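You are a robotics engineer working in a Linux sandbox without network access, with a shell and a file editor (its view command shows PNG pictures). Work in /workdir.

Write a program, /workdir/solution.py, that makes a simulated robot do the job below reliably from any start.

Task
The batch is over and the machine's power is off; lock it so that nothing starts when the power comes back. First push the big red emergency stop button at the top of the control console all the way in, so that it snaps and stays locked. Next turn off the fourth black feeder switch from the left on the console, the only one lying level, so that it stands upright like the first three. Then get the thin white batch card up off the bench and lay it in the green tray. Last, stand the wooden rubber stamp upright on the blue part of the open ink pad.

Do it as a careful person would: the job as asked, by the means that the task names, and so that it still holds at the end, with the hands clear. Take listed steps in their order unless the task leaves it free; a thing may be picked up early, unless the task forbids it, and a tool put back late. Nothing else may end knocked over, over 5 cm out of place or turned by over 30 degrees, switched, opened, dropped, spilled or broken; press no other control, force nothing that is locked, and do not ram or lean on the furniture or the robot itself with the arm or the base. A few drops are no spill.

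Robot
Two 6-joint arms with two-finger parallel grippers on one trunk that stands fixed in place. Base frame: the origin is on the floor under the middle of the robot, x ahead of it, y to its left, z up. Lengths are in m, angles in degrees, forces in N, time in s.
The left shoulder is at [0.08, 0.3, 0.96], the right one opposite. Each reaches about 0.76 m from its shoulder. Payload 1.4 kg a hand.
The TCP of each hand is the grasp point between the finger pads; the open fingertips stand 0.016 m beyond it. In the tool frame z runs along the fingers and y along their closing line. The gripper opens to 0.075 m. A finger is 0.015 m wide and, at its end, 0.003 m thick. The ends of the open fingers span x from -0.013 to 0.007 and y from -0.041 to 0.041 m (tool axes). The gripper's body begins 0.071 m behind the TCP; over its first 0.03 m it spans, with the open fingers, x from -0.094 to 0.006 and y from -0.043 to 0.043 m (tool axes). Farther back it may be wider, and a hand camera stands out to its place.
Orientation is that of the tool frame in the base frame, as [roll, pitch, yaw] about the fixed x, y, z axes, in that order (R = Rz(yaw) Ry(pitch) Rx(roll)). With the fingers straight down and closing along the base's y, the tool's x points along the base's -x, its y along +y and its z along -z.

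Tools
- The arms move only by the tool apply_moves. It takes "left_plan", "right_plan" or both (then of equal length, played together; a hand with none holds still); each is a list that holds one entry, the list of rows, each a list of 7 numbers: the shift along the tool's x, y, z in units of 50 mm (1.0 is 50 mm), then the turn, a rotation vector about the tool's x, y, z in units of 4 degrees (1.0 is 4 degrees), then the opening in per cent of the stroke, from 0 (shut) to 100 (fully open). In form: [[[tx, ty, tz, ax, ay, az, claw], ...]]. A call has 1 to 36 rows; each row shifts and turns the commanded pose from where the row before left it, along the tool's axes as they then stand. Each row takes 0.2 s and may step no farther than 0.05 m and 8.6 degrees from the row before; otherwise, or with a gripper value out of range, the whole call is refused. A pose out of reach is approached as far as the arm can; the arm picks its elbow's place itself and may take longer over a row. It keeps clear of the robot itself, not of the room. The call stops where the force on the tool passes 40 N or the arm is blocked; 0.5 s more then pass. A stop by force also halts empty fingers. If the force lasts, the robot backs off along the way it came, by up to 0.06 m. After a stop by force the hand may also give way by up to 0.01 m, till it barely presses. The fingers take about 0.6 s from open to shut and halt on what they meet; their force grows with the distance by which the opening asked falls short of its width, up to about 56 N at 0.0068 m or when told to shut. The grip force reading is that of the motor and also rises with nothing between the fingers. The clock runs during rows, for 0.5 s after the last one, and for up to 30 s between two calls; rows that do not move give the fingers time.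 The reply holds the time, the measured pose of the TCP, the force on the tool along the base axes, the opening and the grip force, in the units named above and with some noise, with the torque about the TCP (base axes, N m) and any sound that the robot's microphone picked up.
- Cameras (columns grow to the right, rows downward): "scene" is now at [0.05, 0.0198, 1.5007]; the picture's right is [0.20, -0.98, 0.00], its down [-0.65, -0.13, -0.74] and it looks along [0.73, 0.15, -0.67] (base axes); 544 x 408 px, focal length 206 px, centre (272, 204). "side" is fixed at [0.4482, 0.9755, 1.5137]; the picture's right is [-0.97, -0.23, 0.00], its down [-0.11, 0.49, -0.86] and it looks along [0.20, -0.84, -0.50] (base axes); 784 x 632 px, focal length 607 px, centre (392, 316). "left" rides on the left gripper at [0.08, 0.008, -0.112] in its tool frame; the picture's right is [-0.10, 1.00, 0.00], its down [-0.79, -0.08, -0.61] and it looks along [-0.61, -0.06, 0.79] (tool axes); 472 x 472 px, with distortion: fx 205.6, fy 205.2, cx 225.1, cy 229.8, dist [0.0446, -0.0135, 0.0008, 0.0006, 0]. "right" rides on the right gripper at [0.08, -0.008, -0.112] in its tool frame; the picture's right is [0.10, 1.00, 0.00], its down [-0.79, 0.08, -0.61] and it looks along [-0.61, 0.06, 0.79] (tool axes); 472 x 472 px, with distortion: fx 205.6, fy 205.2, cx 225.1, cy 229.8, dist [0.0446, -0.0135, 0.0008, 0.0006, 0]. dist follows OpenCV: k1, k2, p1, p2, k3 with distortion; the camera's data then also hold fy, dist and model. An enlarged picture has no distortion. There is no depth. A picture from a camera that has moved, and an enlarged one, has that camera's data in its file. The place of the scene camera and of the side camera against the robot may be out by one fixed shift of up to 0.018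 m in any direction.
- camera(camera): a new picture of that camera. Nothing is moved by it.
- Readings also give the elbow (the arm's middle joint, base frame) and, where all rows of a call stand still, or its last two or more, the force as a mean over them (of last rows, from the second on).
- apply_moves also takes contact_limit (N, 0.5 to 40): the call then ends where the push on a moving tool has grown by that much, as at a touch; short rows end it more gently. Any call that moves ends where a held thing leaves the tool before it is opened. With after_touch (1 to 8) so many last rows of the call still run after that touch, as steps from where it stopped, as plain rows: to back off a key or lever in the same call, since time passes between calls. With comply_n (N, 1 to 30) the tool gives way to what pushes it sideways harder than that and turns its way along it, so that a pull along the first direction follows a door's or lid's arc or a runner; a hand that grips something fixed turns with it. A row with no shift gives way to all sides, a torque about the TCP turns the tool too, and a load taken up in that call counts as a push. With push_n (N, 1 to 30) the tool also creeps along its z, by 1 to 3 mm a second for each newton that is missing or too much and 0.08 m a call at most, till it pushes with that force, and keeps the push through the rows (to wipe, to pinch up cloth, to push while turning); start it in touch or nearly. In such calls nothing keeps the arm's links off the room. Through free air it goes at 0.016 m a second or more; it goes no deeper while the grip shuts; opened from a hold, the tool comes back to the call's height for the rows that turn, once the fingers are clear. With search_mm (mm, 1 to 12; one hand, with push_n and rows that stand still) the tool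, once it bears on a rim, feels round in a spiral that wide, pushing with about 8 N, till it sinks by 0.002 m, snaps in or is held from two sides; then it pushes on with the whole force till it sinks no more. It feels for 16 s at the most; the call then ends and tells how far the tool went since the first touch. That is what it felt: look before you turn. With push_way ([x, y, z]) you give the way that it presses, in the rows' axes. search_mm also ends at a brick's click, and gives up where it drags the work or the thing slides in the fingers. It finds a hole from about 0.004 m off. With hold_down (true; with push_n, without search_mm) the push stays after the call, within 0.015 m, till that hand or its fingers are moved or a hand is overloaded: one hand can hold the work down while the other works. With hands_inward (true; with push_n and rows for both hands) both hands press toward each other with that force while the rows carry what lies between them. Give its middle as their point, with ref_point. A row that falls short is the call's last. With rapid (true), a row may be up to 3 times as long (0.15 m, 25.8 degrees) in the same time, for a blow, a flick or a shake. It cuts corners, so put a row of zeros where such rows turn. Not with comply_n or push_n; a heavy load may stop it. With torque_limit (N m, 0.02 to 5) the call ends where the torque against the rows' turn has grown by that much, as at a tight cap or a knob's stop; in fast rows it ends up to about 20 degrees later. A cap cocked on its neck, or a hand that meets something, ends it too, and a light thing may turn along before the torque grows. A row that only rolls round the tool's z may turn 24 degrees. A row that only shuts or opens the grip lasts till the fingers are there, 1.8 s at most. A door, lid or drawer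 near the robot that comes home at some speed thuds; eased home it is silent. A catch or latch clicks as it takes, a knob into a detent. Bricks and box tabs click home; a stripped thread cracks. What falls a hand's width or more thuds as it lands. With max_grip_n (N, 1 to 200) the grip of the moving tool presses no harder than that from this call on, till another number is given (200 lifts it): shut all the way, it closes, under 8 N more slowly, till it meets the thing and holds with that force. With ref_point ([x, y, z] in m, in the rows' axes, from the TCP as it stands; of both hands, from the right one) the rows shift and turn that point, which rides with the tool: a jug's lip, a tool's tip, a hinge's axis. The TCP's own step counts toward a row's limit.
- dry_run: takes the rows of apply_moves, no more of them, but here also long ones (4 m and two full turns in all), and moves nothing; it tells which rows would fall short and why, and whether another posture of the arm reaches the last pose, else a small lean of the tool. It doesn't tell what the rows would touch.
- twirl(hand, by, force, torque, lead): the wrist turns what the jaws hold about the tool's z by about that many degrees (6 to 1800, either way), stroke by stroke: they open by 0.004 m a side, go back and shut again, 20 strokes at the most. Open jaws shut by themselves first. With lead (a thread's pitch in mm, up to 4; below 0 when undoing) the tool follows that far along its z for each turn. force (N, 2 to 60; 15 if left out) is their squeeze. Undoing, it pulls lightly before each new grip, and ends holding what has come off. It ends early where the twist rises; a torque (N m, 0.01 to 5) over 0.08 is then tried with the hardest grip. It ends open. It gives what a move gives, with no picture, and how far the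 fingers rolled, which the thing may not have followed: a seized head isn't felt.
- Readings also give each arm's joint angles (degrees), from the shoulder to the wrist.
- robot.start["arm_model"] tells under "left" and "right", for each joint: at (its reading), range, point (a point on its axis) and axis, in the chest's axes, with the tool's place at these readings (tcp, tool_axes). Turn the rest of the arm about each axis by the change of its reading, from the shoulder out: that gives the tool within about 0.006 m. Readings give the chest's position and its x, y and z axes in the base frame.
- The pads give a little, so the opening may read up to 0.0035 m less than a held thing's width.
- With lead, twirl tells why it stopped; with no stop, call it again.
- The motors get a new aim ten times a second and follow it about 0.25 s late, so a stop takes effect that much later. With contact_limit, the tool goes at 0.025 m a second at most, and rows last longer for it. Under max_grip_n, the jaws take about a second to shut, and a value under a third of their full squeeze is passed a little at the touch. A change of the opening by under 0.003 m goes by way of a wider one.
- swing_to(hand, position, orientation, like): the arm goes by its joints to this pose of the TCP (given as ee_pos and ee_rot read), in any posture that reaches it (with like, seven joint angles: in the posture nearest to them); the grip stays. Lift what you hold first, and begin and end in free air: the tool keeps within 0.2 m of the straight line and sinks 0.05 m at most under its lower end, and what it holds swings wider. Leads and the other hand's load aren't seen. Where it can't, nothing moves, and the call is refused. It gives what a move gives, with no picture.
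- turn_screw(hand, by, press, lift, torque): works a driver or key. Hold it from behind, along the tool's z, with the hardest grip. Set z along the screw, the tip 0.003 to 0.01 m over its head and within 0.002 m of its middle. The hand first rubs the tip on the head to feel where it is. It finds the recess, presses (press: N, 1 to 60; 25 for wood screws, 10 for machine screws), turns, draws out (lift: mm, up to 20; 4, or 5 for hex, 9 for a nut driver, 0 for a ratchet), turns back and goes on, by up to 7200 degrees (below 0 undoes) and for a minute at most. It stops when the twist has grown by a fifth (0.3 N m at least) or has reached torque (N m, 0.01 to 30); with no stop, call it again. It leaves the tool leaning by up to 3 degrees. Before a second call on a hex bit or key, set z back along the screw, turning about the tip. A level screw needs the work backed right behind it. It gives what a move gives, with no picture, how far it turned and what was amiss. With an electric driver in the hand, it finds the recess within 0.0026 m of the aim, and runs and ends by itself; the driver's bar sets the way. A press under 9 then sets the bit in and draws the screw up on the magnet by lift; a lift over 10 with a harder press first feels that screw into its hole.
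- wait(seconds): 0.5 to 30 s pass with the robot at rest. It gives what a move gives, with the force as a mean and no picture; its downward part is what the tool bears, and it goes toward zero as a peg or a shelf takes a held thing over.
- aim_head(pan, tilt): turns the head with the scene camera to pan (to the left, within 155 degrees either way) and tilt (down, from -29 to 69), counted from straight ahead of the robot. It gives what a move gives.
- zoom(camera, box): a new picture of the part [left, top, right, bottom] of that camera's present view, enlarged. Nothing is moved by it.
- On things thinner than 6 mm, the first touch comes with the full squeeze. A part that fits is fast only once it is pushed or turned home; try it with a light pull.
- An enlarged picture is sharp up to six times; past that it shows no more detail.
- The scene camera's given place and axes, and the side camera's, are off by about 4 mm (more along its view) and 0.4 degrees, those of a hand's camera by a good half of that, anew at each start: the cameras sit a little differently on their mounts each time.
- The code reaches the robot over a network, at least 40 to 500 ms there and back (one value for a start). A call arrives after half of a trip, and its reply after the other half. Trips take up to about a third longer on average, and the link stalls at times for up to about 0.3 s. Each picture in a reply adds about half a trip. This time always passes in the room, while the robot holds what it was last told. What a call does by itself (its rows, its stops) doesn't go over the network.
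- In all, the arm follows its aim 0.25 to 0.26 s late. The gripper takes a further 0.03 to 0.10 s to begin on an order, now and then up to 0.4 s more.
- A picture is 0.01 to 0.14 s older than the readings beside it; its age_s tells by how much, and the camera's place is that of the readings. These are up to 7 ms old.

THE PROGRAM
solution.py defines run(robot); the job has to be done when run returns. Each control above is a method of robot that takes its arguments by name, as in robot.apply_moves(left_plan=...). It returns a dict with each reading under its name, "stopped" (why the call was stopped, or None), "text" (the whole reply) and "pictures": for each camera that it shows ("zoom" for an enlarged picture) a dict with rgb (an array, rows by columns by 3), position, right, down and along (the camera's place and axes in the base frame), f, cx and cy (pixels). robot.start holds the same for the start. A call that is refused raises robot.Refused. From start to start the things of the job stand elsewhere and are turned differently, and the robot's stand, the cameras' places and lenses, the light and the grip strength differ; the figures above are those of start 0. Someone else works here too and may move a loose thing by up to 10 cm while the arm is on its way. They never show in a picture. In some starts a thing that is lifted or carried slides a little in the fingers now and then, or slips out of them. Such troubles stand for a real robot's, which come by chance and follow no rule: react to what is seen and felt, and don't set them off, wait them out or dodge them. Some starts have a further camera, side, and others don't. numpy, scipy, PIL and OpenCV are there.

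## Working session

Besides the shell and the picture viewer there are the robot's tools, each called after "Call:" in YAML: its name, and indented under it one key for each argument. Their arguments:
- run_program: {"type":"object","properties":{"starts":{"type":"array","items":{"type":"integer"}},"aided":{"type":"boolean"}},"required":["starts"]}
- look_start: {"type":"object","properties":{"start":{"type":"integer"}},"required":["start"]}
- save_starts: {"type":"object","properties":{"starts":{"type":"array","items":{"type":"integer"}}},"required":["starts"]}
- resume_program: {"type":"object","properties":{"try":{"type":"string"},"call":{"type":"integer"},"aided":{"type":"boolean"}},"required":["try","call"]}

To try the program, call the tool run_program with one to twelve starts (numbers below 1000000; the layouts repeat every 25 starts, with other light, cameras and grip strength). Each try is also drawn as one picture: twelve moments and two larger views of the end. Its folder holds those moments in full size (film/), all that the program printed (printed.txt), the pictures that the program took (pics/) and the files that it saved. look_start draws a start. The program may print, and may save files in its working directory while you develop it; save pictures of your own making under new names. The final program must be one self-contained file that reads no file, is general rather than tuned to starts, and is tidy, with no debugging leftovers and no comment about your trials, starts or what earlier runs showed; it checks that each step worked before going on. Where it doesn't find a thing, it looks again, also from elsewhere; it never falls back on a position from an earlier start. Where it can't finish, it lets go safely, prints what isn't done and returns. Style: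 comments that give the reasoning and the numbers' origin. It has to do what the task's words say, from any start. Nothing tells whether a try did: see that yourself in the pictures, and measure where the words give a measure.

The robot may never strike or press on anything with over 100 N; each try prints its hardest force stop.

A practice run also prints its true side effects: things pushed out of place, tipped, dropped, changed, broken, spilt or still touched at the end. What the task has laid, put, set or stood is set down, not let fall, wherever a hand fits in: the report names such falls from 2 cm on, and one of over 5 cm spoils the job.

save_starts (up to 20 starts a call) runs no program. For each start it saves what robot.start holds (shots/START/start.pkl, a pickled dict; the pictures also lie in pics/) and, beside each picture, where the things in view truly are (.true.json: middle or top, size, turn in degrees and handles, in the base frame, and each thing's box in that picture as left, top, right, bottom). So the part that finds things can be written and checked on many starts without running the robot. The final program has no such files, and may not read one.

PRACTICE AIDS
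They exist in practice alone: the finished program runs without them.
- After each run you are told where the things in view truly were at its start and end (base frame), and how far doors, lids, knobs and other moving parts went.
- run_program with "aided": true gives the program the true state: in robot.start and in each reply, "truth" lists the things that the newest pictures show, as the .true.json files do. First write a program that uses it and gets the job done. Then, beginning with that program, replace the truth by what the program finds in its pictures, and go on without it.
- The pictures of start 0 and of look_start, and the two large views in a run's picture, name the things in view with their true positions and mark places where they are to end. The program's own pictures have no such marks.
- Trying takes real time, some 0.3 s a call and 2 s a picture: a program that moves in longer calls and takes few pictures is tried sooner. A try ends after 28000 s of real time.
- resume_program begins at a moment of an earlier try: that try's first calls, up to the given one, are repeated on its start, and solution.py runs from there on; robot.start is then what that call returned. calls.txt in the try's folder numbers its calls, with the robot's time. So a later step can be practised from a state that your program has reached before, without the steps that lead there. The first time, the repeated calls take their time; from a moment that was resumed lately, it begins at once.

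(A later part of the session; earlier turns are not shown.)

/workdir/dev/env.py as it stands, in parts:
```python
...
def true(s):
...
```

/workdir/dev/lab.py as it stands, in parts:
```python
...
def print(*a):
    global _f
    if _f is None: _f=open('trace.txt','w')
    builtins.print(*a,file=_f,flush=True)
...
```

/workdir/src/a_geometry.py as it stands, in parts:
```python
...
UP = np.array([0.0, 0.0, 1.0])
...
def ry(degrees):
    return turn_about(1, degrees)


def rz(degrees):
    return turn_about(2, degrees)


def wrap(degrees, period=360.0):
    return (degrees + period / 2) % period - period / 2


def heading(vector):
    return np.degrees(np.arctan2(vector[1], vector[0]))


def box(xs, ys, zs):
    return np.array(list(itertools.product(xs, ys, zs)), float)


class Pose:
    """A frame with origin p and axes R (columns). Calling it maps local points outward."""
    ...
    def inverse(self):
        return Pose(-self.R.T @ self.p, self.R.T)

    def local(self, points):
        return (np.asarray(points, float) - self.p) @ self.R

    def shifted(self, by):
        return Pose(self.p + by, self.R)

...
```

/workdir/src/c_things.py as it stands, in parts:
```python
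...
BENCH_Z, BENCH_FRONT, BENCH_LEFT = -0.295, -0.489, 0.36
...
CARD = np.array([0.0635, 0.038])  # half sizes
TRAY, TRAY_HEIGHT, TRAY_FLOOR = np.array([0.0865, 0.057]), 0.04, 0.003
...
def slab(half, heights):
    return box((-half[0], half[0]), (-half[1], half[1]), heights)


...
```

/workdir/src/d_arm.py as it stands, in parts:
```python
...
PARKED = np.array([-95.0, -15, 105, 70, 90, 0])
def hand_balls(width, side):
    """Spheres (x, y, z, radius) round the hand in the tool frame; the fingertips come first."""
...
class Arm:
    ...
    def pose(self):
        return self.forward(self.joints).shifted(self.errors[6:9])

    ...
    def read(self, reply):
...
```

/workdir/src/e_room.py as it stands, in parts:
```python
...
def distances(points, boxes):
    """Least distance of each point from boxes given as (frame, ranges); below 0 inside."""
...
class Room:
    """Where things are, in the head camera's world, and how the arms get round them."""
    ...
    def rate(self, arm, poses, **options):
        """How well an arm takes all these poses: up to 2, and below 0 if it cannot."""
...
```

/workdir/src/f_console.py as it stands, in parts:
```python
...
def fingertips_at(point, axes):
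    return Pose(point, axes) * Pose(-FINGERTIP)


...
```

View /workdir/pics/m.png

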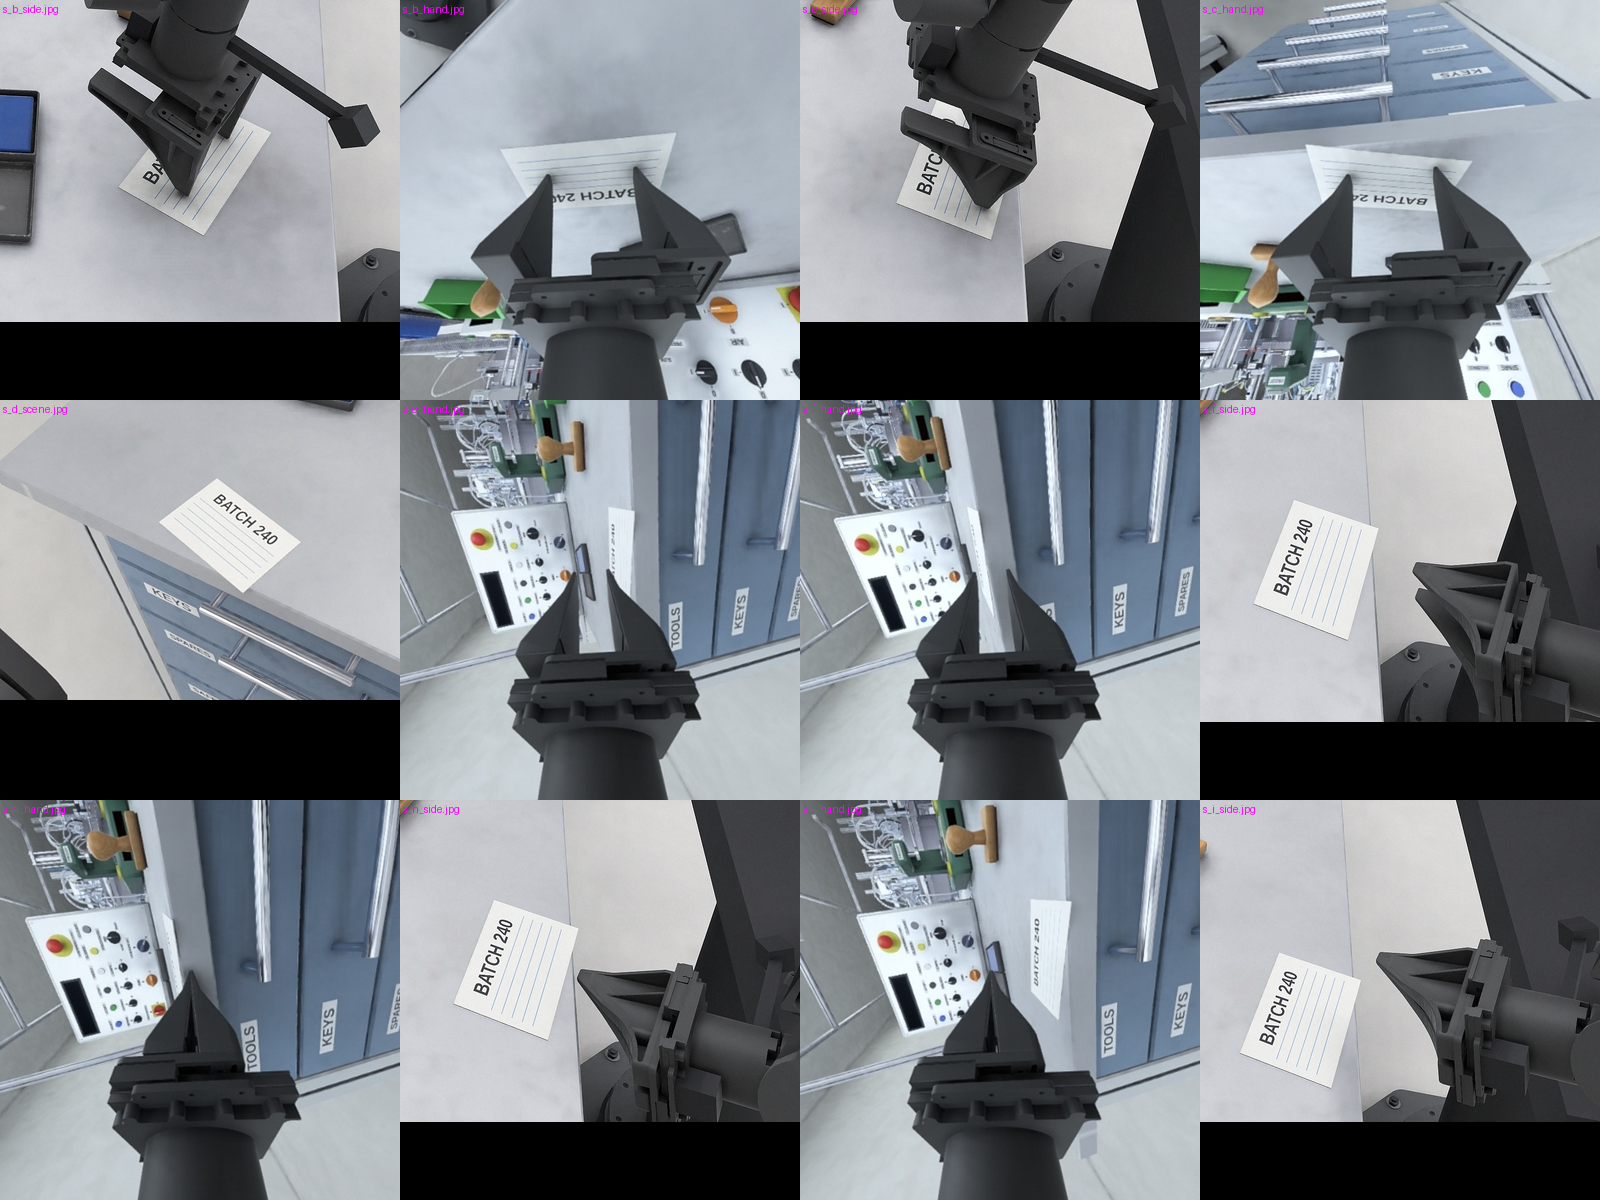

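```bash
cd /workdir && cat > src/g_card.py <<'E'
# ---------------------------------------------------------------------------- the card
# It is too thin to be picked off the bench, and it must not be squeezed edge to edge. So a
# fingertip slides it over the bench's edge, and the hand pinches the overhang face to face.

CARD_INSET = 0.014  # its middle stays this far from the edge, so that it cannot tip off
PINCH_OPENING, RELEASE_OPENING = 0.024, 0.012
CARD_CORNERS = slab(CARD, [0.0])
TRAY_INSIDE = TRAY - 0.003
TRAY_WALLS = [((-0.0865, 0.0865), ys, (0, TRAY_HEIGHT)) for ys in ((-0.063, -0.054), (0.054, 0.063))]
TRAY_WALLS += [(xs, (-0.057, 0.057), (0, TRAY_HEIGHT)) for xs in ((-0.0865, -0.0835), (0.0835, 0.0865))]


def card_balls(held):
    """Spheres over the card as it lies in the hand."""
    points = held(box(np.linspace(-0.052, 0.052, 4), (-0.026, 0, 0.026), [0]))
    return np.column_stack([points, np.full(len(points), 0.014)])


def pinches(room, card):
    """Poses that take the overhang between an upper and a lower finger, with their merits."""
    console = room.console
    corners = console.local(card(CARD_CORNERS))
    for yaw, pitch, roll in itertools.product(range(-40, 41, 10), (0, 6, 12), (90, -90)):
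        axes = console.R @ rz(yaw) @ ry(90 + pitch) @ rz(roll)
        # The fingertip stops 4 mm short of the bench, where the pads cover most of the card.
        ys = np.arange(corners[:, 1].min(), corners[:, 1].max(), 0.003)
        x = BENCH_FRONT - 0.004 - 0.008 * abs(np.sin(np.radians(yaw)))
        tips = console(box([x], ys, [BENCH_Z + 0.0005]))
        pad = box((-0.008, 0, 0.008), [0], np.arange(-0.024, 0, 0.003)) @ axes.T
        inside = CARD - np.abs(card.local(tips[:, None] + pad)[..., :2])
        cover = np.clip(inside.min(-1) / 0.004, 0, 1).mean(1)
        merit = cover - 4 * np.linalg.norm(tips - card.p, axis=1)
        best = np.argmax(merit)
        if cover[best] > 0.3:
            yield merit[best] - abs(yaw) / 150 - pitch / 30, fingertips_at(tips[best], axes)


def lay_poses(room, arm, held):
    """Ways to hold the card in the tray with its far end on the floor, the flattest first."""
    tray = room.things["tray"]
    walls = [(tray, ranges) for ranges in TRAY_WALLS]
    hand = held.inverse()
    balls = hand_balls(RELEASE_OPENING, arm.side)
    found = []
    for turn in (0, 180, 6, -6, 174, 186):
        flat = tray.R @ rz(turn)
        ahead = heading(flat @ hand.R[:, 2])
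        spare = TRAY_INSIDE - np.abs(CARD_CORNERS @ rz(turn).T).max(0)[:2] - 0.008
        for skew, tilt in itertools.product(range(-45, 46, 15), range(15, 76, 5)):
            tilting = rz(ahead + skew) @ ry(tilt) @ rz(-ahead - skew)
            corners = CARD_CORNERS @ flat.T
            foot = corners[np.argmax(corners @ rz(ahead + skew)[:, 0])]
            for shift in box(*[(-s, 0, s) for s in spare], [TRAY_FLOOR + 0.001]):
                card = Pose(tray(shift) + foot - tilting @ foot, tilting @ flat)
                if (np.abs(tray.local(card(CARD_CORNERS))[:, :2]) < TRAY_INSIDE - 0.007).all():
                    found.append(card)
    poses = [card * hand for card in found]
    gaps = (distances(np.array([pose(balls[:, :3]) for pose in poses]), walls) - balls[:, 3]).min(1)
    costs = np.array([card.p[2] - room.bench for card in found]) - 1.2 * np.minimum(gaps, 0.008)
    for i in np.argsort(costs):
        if gaps[i] > 0.001:
            above = poses[i].shifted(0.06 * UP)
            rating = room.rate(arm, [poses[i], above], width=RELEASE_OPENING,
                               load=np.zeros((0, 4)), skip=["tray"], touching=True)
            if rating > 0.7:
                return found[i].p[2] - room.bench, gaps[i], rating, poses[i]
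    return None
E
cat >> dev/env.py <<'E'
class Fake:
    def __init__(s,start): s.start=pickle.load(open(f'/workdir/shots/{start%25}/start.pkl','rb'))
def fake_room(s):
    room=Room(Fake(s));t=true(s);room.console=t.pop('console');room.things=t
    for a in room.arms: a.read_joints=PARKED.copy()
    return room
E
cat > dev/p1.py <<'E'
exec(open('dev/env.py').read())
import time
for s in range(25):
    room=fake_room(s);c=room.console;L=c.inverse()*room.things['card'];t0=time.time()
    res=[]
    for dy in (0,-0.05,0.05):
        card=c*Pose([BENCH_FRONT+CARD_INSET,L.p[1]+dy,BENCH_Z],L.R)
        for m,g in pinches(room,card):
            for arm in room.arms:
                back=g*Pose([0,0,-0.035])
                r=room.rate(arm,[g,back,back.shifted(0.06*UP),g.shifted(0.08*UP)],width=PINCH_OPENING,touching=True)
                if r>0: res.append((r+m,dy,arm,g,card))
    res.sort(key=lambda r:-r[0])
    out=[];seen=set()
    for r,dy,arm,g,card in res:
        G=c.inverse()*g;key=(arm.name,round(heading(G.R[:,2])),G.R[2,1]>0)
        if key in seen: continue
        seen.add(key)
        if len(seen)>5: break
        lay=lay_poses(room,arm,g.inverse()*card)
        out.append('%s dy%d th%d ph%d r%.1f -> %s'%(arm.name[0],dy*100,heading(G.R[:,2]),np.degrees(np.arcsin(-G.R[2,2]))+.5,r,'%d/%d/%.1f'%(lay[0]*1000,lay[1]*1000,lay[2]) if lay else 'X'))
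    print(s,'yaw',round(wrap(L.yaw,180)),len(res),'%.0fs'%(time.time()-t0),' | '.join(out))
E
python3 dev/p1.py
```

```text
0 yaw 67 32 1s r dy0 th29 ph0 r2.3 -> X | r dy-5 th20 ph0 r2.3 -> X | l dy5 th-10 ph12 r2.2 -> X | l dy5 th-20 ph12 r2.0 -> X | r dy0 th40 ph0 r2.0 -> X
1 yaw -59 40 1s r dy-5 th20 ph6 r2.6 -> 34/7/1.6 | r dy-5 th20 ph6 r2.5 -> 31/8/1.8 | r dy0 th29 ph0 r2.5 -> 41/13/1.6 | r dy0 th29 ph6 r2.5 -> 37/11/1.5 | r dy0 th39 ph6 r2.4 -> X
2 yaw 0 64 1s l dy5 th-20 ph0 r2.8 -> X | l dy5 th-10 ph0 r2.7 -> X | l dy0 th-29 ph0 r2.7 -> X | l dy-5 th-40 ph0 r2.6 -> X | l dy5 th-20 ph6 r2.6 -> X
3 yaw 14 70 1s l dy-5 th-40 ph0 r2.6 -> 38/7/1.6 | r dy0 th29 ph6 r2.5 -> 34/10/2.0 | r dy-5 th9 ph12 r2.5 -> 31/9/2.0 | r dy-5 th20 ph6 r2.4 -> 32/8/2.0 | r dy0 th-29 ph12 r2.3 -> 26/9/1.9
4 yaw -1 18 1s r dy-5 th29 ph0 r2.5 -> 36/10/2.0 | r dy-5 th29 ph6 r2.5 -> 33/9/2.0 | r dy-5 th39 ph6 r2.4 -> 33/8/2.0 | r dy-5 th20 ph0 r2.3 -> 37/11/2.0 | r dy0 th39 ph6 r1.8 -> 31/10/2.0
5 yaw 0 65 1s l dy5 th-20 ph0 r2.8 -> X | l dy0 th-29 ph0 r2.7 -> X | l dy-5 th-40 ph0 r2.6 -> X | l dy5 th-20 ph6 r2.6 -> X | l dy5 th-10 ph0 r2.6 -> X
6 yaw 89 70 1s l dy5 th-10 ph0 r2.4 -> X | l dy5 th-20 ph0 r2.4 -> X | l dy0 th-29 ph0 r2.3 -> X | l dy-5 th-40 ph0 r2.3 -> X | l dy-5 th-10 ph0 r2.2 -> X
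7 yaw -66 49 1s r dy-5 th29 ph0 r2.6 -> 38/10/1.5 | r dy5 th29 ph0 r2.6 -> 41/7/1.5 | r dy-5 th40 ph0 r2.6 -> X | r dy-5 th10 ph0 r2.4 -> 31/8/1.7 | r dy0 th20 ph0 r2.3 -> 31/5/1.7
8 yaw -16 65 1s l dy5 th-20 ph0 r2.8 -> X | l dy0 th-29 ph0 r2.7 -> X | l dy0 th-40 ph0 r2.6 -> X | l dy5 th-20 ph6 r2.6 -> X | l dy5 th-10 ph0 r2.6 -> X
9 yaw -56 64 1s r dy-5 th20 ph0 r2.8 -> X | r dy0 th29 ph0 r2.7 -> 42/14/1.5 | r dy0 th40 ph0 r2.6 -> 34/9/1.7 | r dy-5 th20 ph6 r2.6 -> X | r dy-5 th10 ph0 r2.5 -> X
10 yaw -26 81 1s l dy-5 th-40 ph0 r2.6 -> X | r dy-5 th20 ph6 r2.6 -> X | r dy-5 th0 ph12 r2.5 -> X | r dy0 th29 ph6 r2.5 -> X | r dy0 th9 ph12 r2.5 -> X
11 yaw 74 75 1s r dy5 th20 ph0 r2.7 -> 32/9/1.3 | r dy0 th10 ph0 r2.7 -> 43/21/1.3 | r dy5 th29 ph0 r2.6 -> 31/8/2.0 | r dy0 th20 ph6 r2.5 -> X | r dy5 th10 ph0 r2.5 -> X
12 yaw -43 65 1s r dy-5 th20 ph0 r2.8 -> 35/8/1.2 | r dy0 th29 ph0 r2.7 -> 32/9/1.4 | r dy0 th40 ph0 r2.6 -> 33/8/1.9 | r dy-5 th20 ph6 r2.6 -> 30/8/2.0 | r dy-5 th10 ph0 r2.6 -> 33/8/2.0
13 yaw 32 65 1s r dy5 th10 ph0 r2.8 -> 38/11/2.0 | r dy0 th20 ph6 r2.6 -> 37/12/1.2 | l dy0 th0 ph12 r2.5 -> X | r dy5 th29 ph6 r2.5 -> X | r dy0 th10 ph6 r2.5 -> 32/8/2.0
14 yaw -63 51 1s l dy0 th-20 ph6 r2.6 -> X | l dy-5 th-29 ph6 r2.5 -> X | r dy5 th20 ph12 r2.4 -> X | l dy-5 th-10 ph12 r2.3 -> X | r dy5 th10 ph12 r2.3 -> X
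15 yaw -49 93 1s r dy-5 th10 ph6 r2.6 -> X | l dy-5 th-40 ph0 r2.6 -> X | r dy-5 th20 ph6 r2.6 -> X | r dy-5 th0 ph12 r2.5 -> X | r dy-5 th0 ph12 r2.5 -> X
16 yaw -69 91 1s l dy-5 th-40 ph0 r2.6 -> X | r dy-5 th10 ph6 r2.6 -> 31/8/2.0 | r dy-5 th20 ph6 r2.5 -> 29/10/2.0 | r dy0 th0 ph12 r2.5 -> 29/9/2.0 | r dy5 th29 ph6 r2.4 -> 32/9/2.0
17 yaw -55 30 1s l dy0 th-29 ph0 r2.3 -> X | l dy5 th-20 ph0 r2.3 -> X | r dy-5 th10 ph12 r2.2 -> 28/6/2.0 | r dy-5 th20 ph12 r2.0 -> 25/6/2.0 | l dy0 th-40 ph0 r2.0 -> X
18 yaw -43 75 1s r dy0 th20 ph0 r2.8 -> X | r dy-5 th10 ph0 r2.7 -> X | r dy0 th29 ph0 r2.7 -> X | r dy5 th40 ph0 r2.6 -> X | r dy0 th20 ph6 r2.6 -> 35/25/1.4
19 yaw 1 50 1s r dy-5 th29 ph0 r2.7 -> 36/9/2.0 | r dy0 th40 ph0 r2.6 -> 37/8/2.0 | r dy-5 th10 ph0 r2.4 -> 38/9/2.0 | r dy5 th29 ph0 r2.4 -> 38/11/2.0 | r dy0 th20 ph0 r2.2 -> 36/7/1.6
20 yaw 40 52 1s r dy0 th20 ph6 r2.6 -> 33/7/2.0 | r dy5 th29 ph6 r2.5 -> 33/7/2.0 | l dy-5 th-20 ph12 r2.4 -> 30/8/2.0 | r dy5 th10 ph12 r2.3 -> 30/11/2.0 | l dy-5 th-10 ph12 r2.3 -> 31/7/1.5
21 yaw -5 69 1s r dy5 th10 ph0 r2.7 -> X | r dy0 th20 ph6 r2.6 -> 37/18/1.2 | r dy5 th20 ph6 r2.6 -> X | l dy0 th0 ph12 r2.5 -> 32/12/1.8 | r dy5 th29 ph6 r2.5 -> 32/6/2.0
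22 yaw -50 74 1s l dy-5 th-40 ph0 r2.6 -> 37/3/1.7 | r dy-5 th20 ph6 r2.6 -> 31/10/2.0 | r dy0 th29 ph6 r2.5 -> 31/9/2.0 | r dy-5 th9 ph12 r2.4 -> 25/6/2.0 | r dy-5 th0 ph12 r2.4 -> 28/6/2.0
23 yaw -66 64 1s r dy-5 th20 ph0 r2.7 -> X | r dy0 th29 ph0 r2.7 -> X | r dy5 th40 ph0 r2.6 -> X | r dy-5 th10 ph0 r2.6 -> X | r dy-5 th20 ph6 r2.5 -> 32/2/1.3
24 yaw 64 66 1s r dy5 th10 ph0 r2.7 -> 32/7/1.4 | r dy0 th20 ph6 r2.6 -> 29/10/1.3 | r dy5 th29 ph6 r2.5 -> X | l dy0 th0 ph12 r2.5 -> X | r dy0 th10 ph6 r2.5 -> 32/6/2.0
```

```bash
cd /workdir && cat > dev/p1.py <<'E'
exec(open('dev/env.py').read())
import time
for s in [int(a) for a in sys.argv[1:]] or range(25):
    room=fake_room(s);c=room.console;L=c.inverse()*room.things['card'];t0=time.time()
    res=[]
    for dy in (0,-0.05,0.05):
        card=c*Pose([BENCH_FRONT+CARD_INSET,L.p[1]+dy,BENCH_Z],L.R)
        for m,g in pinches(room,card):
            for arm in room.arms:
                back=g*Pose([0,0,-0.035])
                r=room.rate(arm,[g,back,back.shifted(0.06*UP),g.shifted(0.08*UP)],width=PINCH_OPENING,touching=True)
                if r>0: res.append((r+m,dy,arm,g,card))
    res.sort(key=lambda r:-r[0])
    out=[];seen=set()
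    for r,dy,arm,g,card in res:
        G=c.inverse()*g;key=(arm.name,round(heading(G.R[:,2])),G.R[2,1]>0,round(G.R[2,2],2))
        if key in seen: continue
        seen.add(key)
        lay=lay_poses(room,arm,g.inverse()*card)
        if lay: out.append((r+lay[2]-lay[0]*40+min(lay[1],.008)*60,'%s dy%d th%d ph%d r%.1f -> %s'%(arm.name[0],dy*100,heading(G.R[:,2]),np.degrees(np.arcsin(-G.R[2,2]))+.5,r,'%d/%d/%.1f'%(lay[0]*1000,lay[1]*1000,lay[2]) if lay else 'X')))
    out.sort(reverse=True)
    print(s,'yaw',round(wrap(L.yaw,180)),len(out),'/',len(seen),'%.0fs'%(time.time()-t0),' | '.join(o[1] for o in out[:3]),'tray',[np.linalg.norm((room.things['tray'].p-a.base)[:2]).round(2) for a in room.arms])
E
python3 dev/p1.py | sed 's/np.float64//g'
```

```text
0 yaw 67 1 / 20 3s l dy-5 th40 ph12 r1.0 -> 27/5/1.3 tray [(0.63), (0.64)]
1 yaw -59 21 / 24 3s r dy-5 th20 ph6 r2.5 -> 31/8/1.8 | r dy-5 th20 ph6 r2.6 -> 34/7/1.6 | l dy-5 th0 ph12 r1.8 -> 26/6/2.0 tray [(0.53), (0.63)]
2 yaw 0 9 / 32 5s r dy0 th-29 ph12 r2.0 -> 30/8/2.0 | r dy5 th-10 ph12 r2.1 -> 27/4/2.0 | r dy5 th-20 ph12 r2.1 -> 32/8/2.0 tray [(0.81), (0.41)]
3 yaw 14 29 / 32 4s r dy0 th-29 ph12 r2.3 -> 26/9/1.9 | r dy-5 th9 ph12 r2.5 -> 31/9/2.0 | r dy-5 th20 ph6 r2.4 -> 32/8/2.0 tray [(0.76), (0.66)]
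4 yaw -1 13 / 13 1s r dy-5 th29 ph6 r2.5 -> 31/6/2.0 | r dy-5 th29 ph6 r2.5 -> 33/9/2.0 | r dy-5 th29 ph0 r2.5 -> 36/10/2.0 tray [(0.5), (0.51)]
5 yaw 0 8 / 31 5s r dy0 th-29 ph12 r2.0 -> 30/8/2.0 | r dy0 th-29 ph6 r1.9 -> 34/8/1.9 | r dy-5 th-40 ph12 r1.4 -> 28/11/2.0 tray [(0.91), (0.5)]
6 yaw 89 8 / 33 5s r dy5 th-10 ph12 r1.9 -> 34/8/1.2 | r dy5 th-20 ph12 r1.7 -> 40/3/1.8 | r dy5 th-20 ph6 r1.5 -> 46/8/2.0 tray [(0.93), (0.57)]
7 yaw -66 18 / 26 3s r dy-5 th10 ph0 r2.4 -> 31/8/1.7 | r dy0 th20 ph0 r2.3 -> 31/5/1.7 | r dy-5 th29 ph0 r2.6 -> 38/10/1.5 tray [(0.62), (0.64)]
8 yaw -16 10 / 32 5s r dy5 th-29 ph6 r1.8 -> 33/8/2.0 | r dy5 th-29 ph12 r2.0 -> 31/8/1.4 | r dy5 th-20 ph12 r2.1 -> 31/10/1.4 tray [(0.86), (0.43)]
9 yaw -56 17 / 32 4s r dy0 th40 ph0 r2.6 -> 34/9/1.7 | l dy-5 th20 ph12 r2.0 -> 26/6/2.0 | l dy-5 th29 ph12 r2.0 -> 28/7/2.0 tray [(0.55), (0.59)]
10 yaw -26 9 / 36 6s r dy5 th-29 ph12 r2.3 -> 26/3/2.0 | r dy-5 th-39 ph12 r1.7 -> 31/9/2.0 | r dy5 th-20 ph12 r2.0 -> 26/4/1.7 tray [(0.77), (0.69)]
11 yaw 74 21 / 35 5s r dy5 th29 ph0 r2.6 -> 31/8/2.0 | r dy0 th29 ph6 r2.4 -> 29/10/2.0 | r dy0 th29 ph12 r2.2 -> 26/8/2.0 tray [(0.63), (0.56)]
12 yaw -43 26 / 32 4s r dy-5 th20 ph6 r2.6 -> 30/8/2.0 | r dy-5 th29 ph6 r2.5 -> 29/9/2.0 | r dy-5 th20 ph6 r2.6 -> 32/8/2.0 tray [(0.64), (0.62)]
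13 yaw 32 14 / 31 5s r dy5 th10 ph0 r2.8 -> 38/11/2.0 | r dy0 th10 ph6 r2.5 -> 32/8/2.0 | r dy0 th10 ph6 r2.7 -> 33/8/1.8 tray [(0.66), (0.64)]
14 yaw -63 4 / 23 4s r dy-5 th-10 ph6 r1.9 -> 38/8/2.0 | r dy-5 th0 ph6 r2.0 -> 40/9/1.8 | r dy0 th-10 ph12 r2.1 -> 34/8/1.4 tray [(0.85), (0.49)]
15 yaw -49 0 / 38 7s  tray [(0.81), (0.77)]
16 yaw -69 29 / 39 5s r dy-5 th20 ph6 r2.5 -> 29/10/2.0 | r dy-5 th10 ph6 r2.6 -> 31/8/2.0 | r dy0 th0 ph12 r2.5 -> 29/9/2.0 tray [(0.8), (0.64)]
17 yaw -55 9 / 18 3s r dy-5 th10 ph12 r2.2 -> 28/6/2.0 | r dy-5 th20 ph12 r2.0 -> 25/6/2.0 | r dy0 th29 ph12 r2.0 -> 28/8/2.0 tray [(0.91), (0.59)]
18 yaw -43 17 / 35 5s r dy0 th10 ph0 r2.5 -> 33/8/1.9 | r dy-5 th0 ph0 r2.2 -> 32/12/2.0 | l dy0 th29 ph12 r2.0 -> 27/8/2.0 tray [(0.53), (0.53)]
19 yaw 1 28 / 28 3s r dy-5 th29 ph0 r2.7 -> 36/9/2.0 | r dy-5 th29 ph6 r2.5 -> 31/6/2.0 | r dy0 th40 ph0 r2.6 -> 37/8/2.0 tray [(0.5), (0.45)]
20 yaw 40 24 / 24 3s r dy0 th20 ph6 r2.6 -> 33/7/2.0 | r dy5 th29 ph6 r2.5 -> 33/7/2.0 | l dy-5 th-20 ph12 r2.4 -> 30/8/2.0 tray [(0.67), (0.51)]
21 yaw -5 22 / 33 5s r dy5 th29 ph6 r2.5 -> 32/6/2.0 | l dy0 th0 ph12 r2.5 -> 32/12/1.8 | r dy0 th29 ph12 r2.3 -> 32/10/2.0 tray [(0.54), (0.44)]
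22 yaw -50 28 / 33 4s r dy-5 th9 ph12 r2.4 -> 25/6/2.0 | r dy-5 th20 ph6 r2.6 -> 31/10/2.0 | r dy0 th29 ph6 r2.5 -> 31/9/2.0 tray [(0.76), (0.61)]
23 yaw -66 12 / 31 5s r dy0 th10 ph0 r2.4 -> 31/10/2.0 | r dy-5 th0 ph0 r2.2 -> 34/8/2.0 | r dy-5 th10 ph6 r2.3 -> 29/9/1.6 tray [(0.6), (0.57)]
24 yaw 64 18 / 33 5s r dy0 th10 ph6 r2.6 -> 32/10/2.0 | r dy0 th10 ph6 r2.5 -> 32/6/2.0 | r dy-5 th-10 ph12 r2.1 -> 26/7/2.0 tray [(0.64), (0.57)]
```

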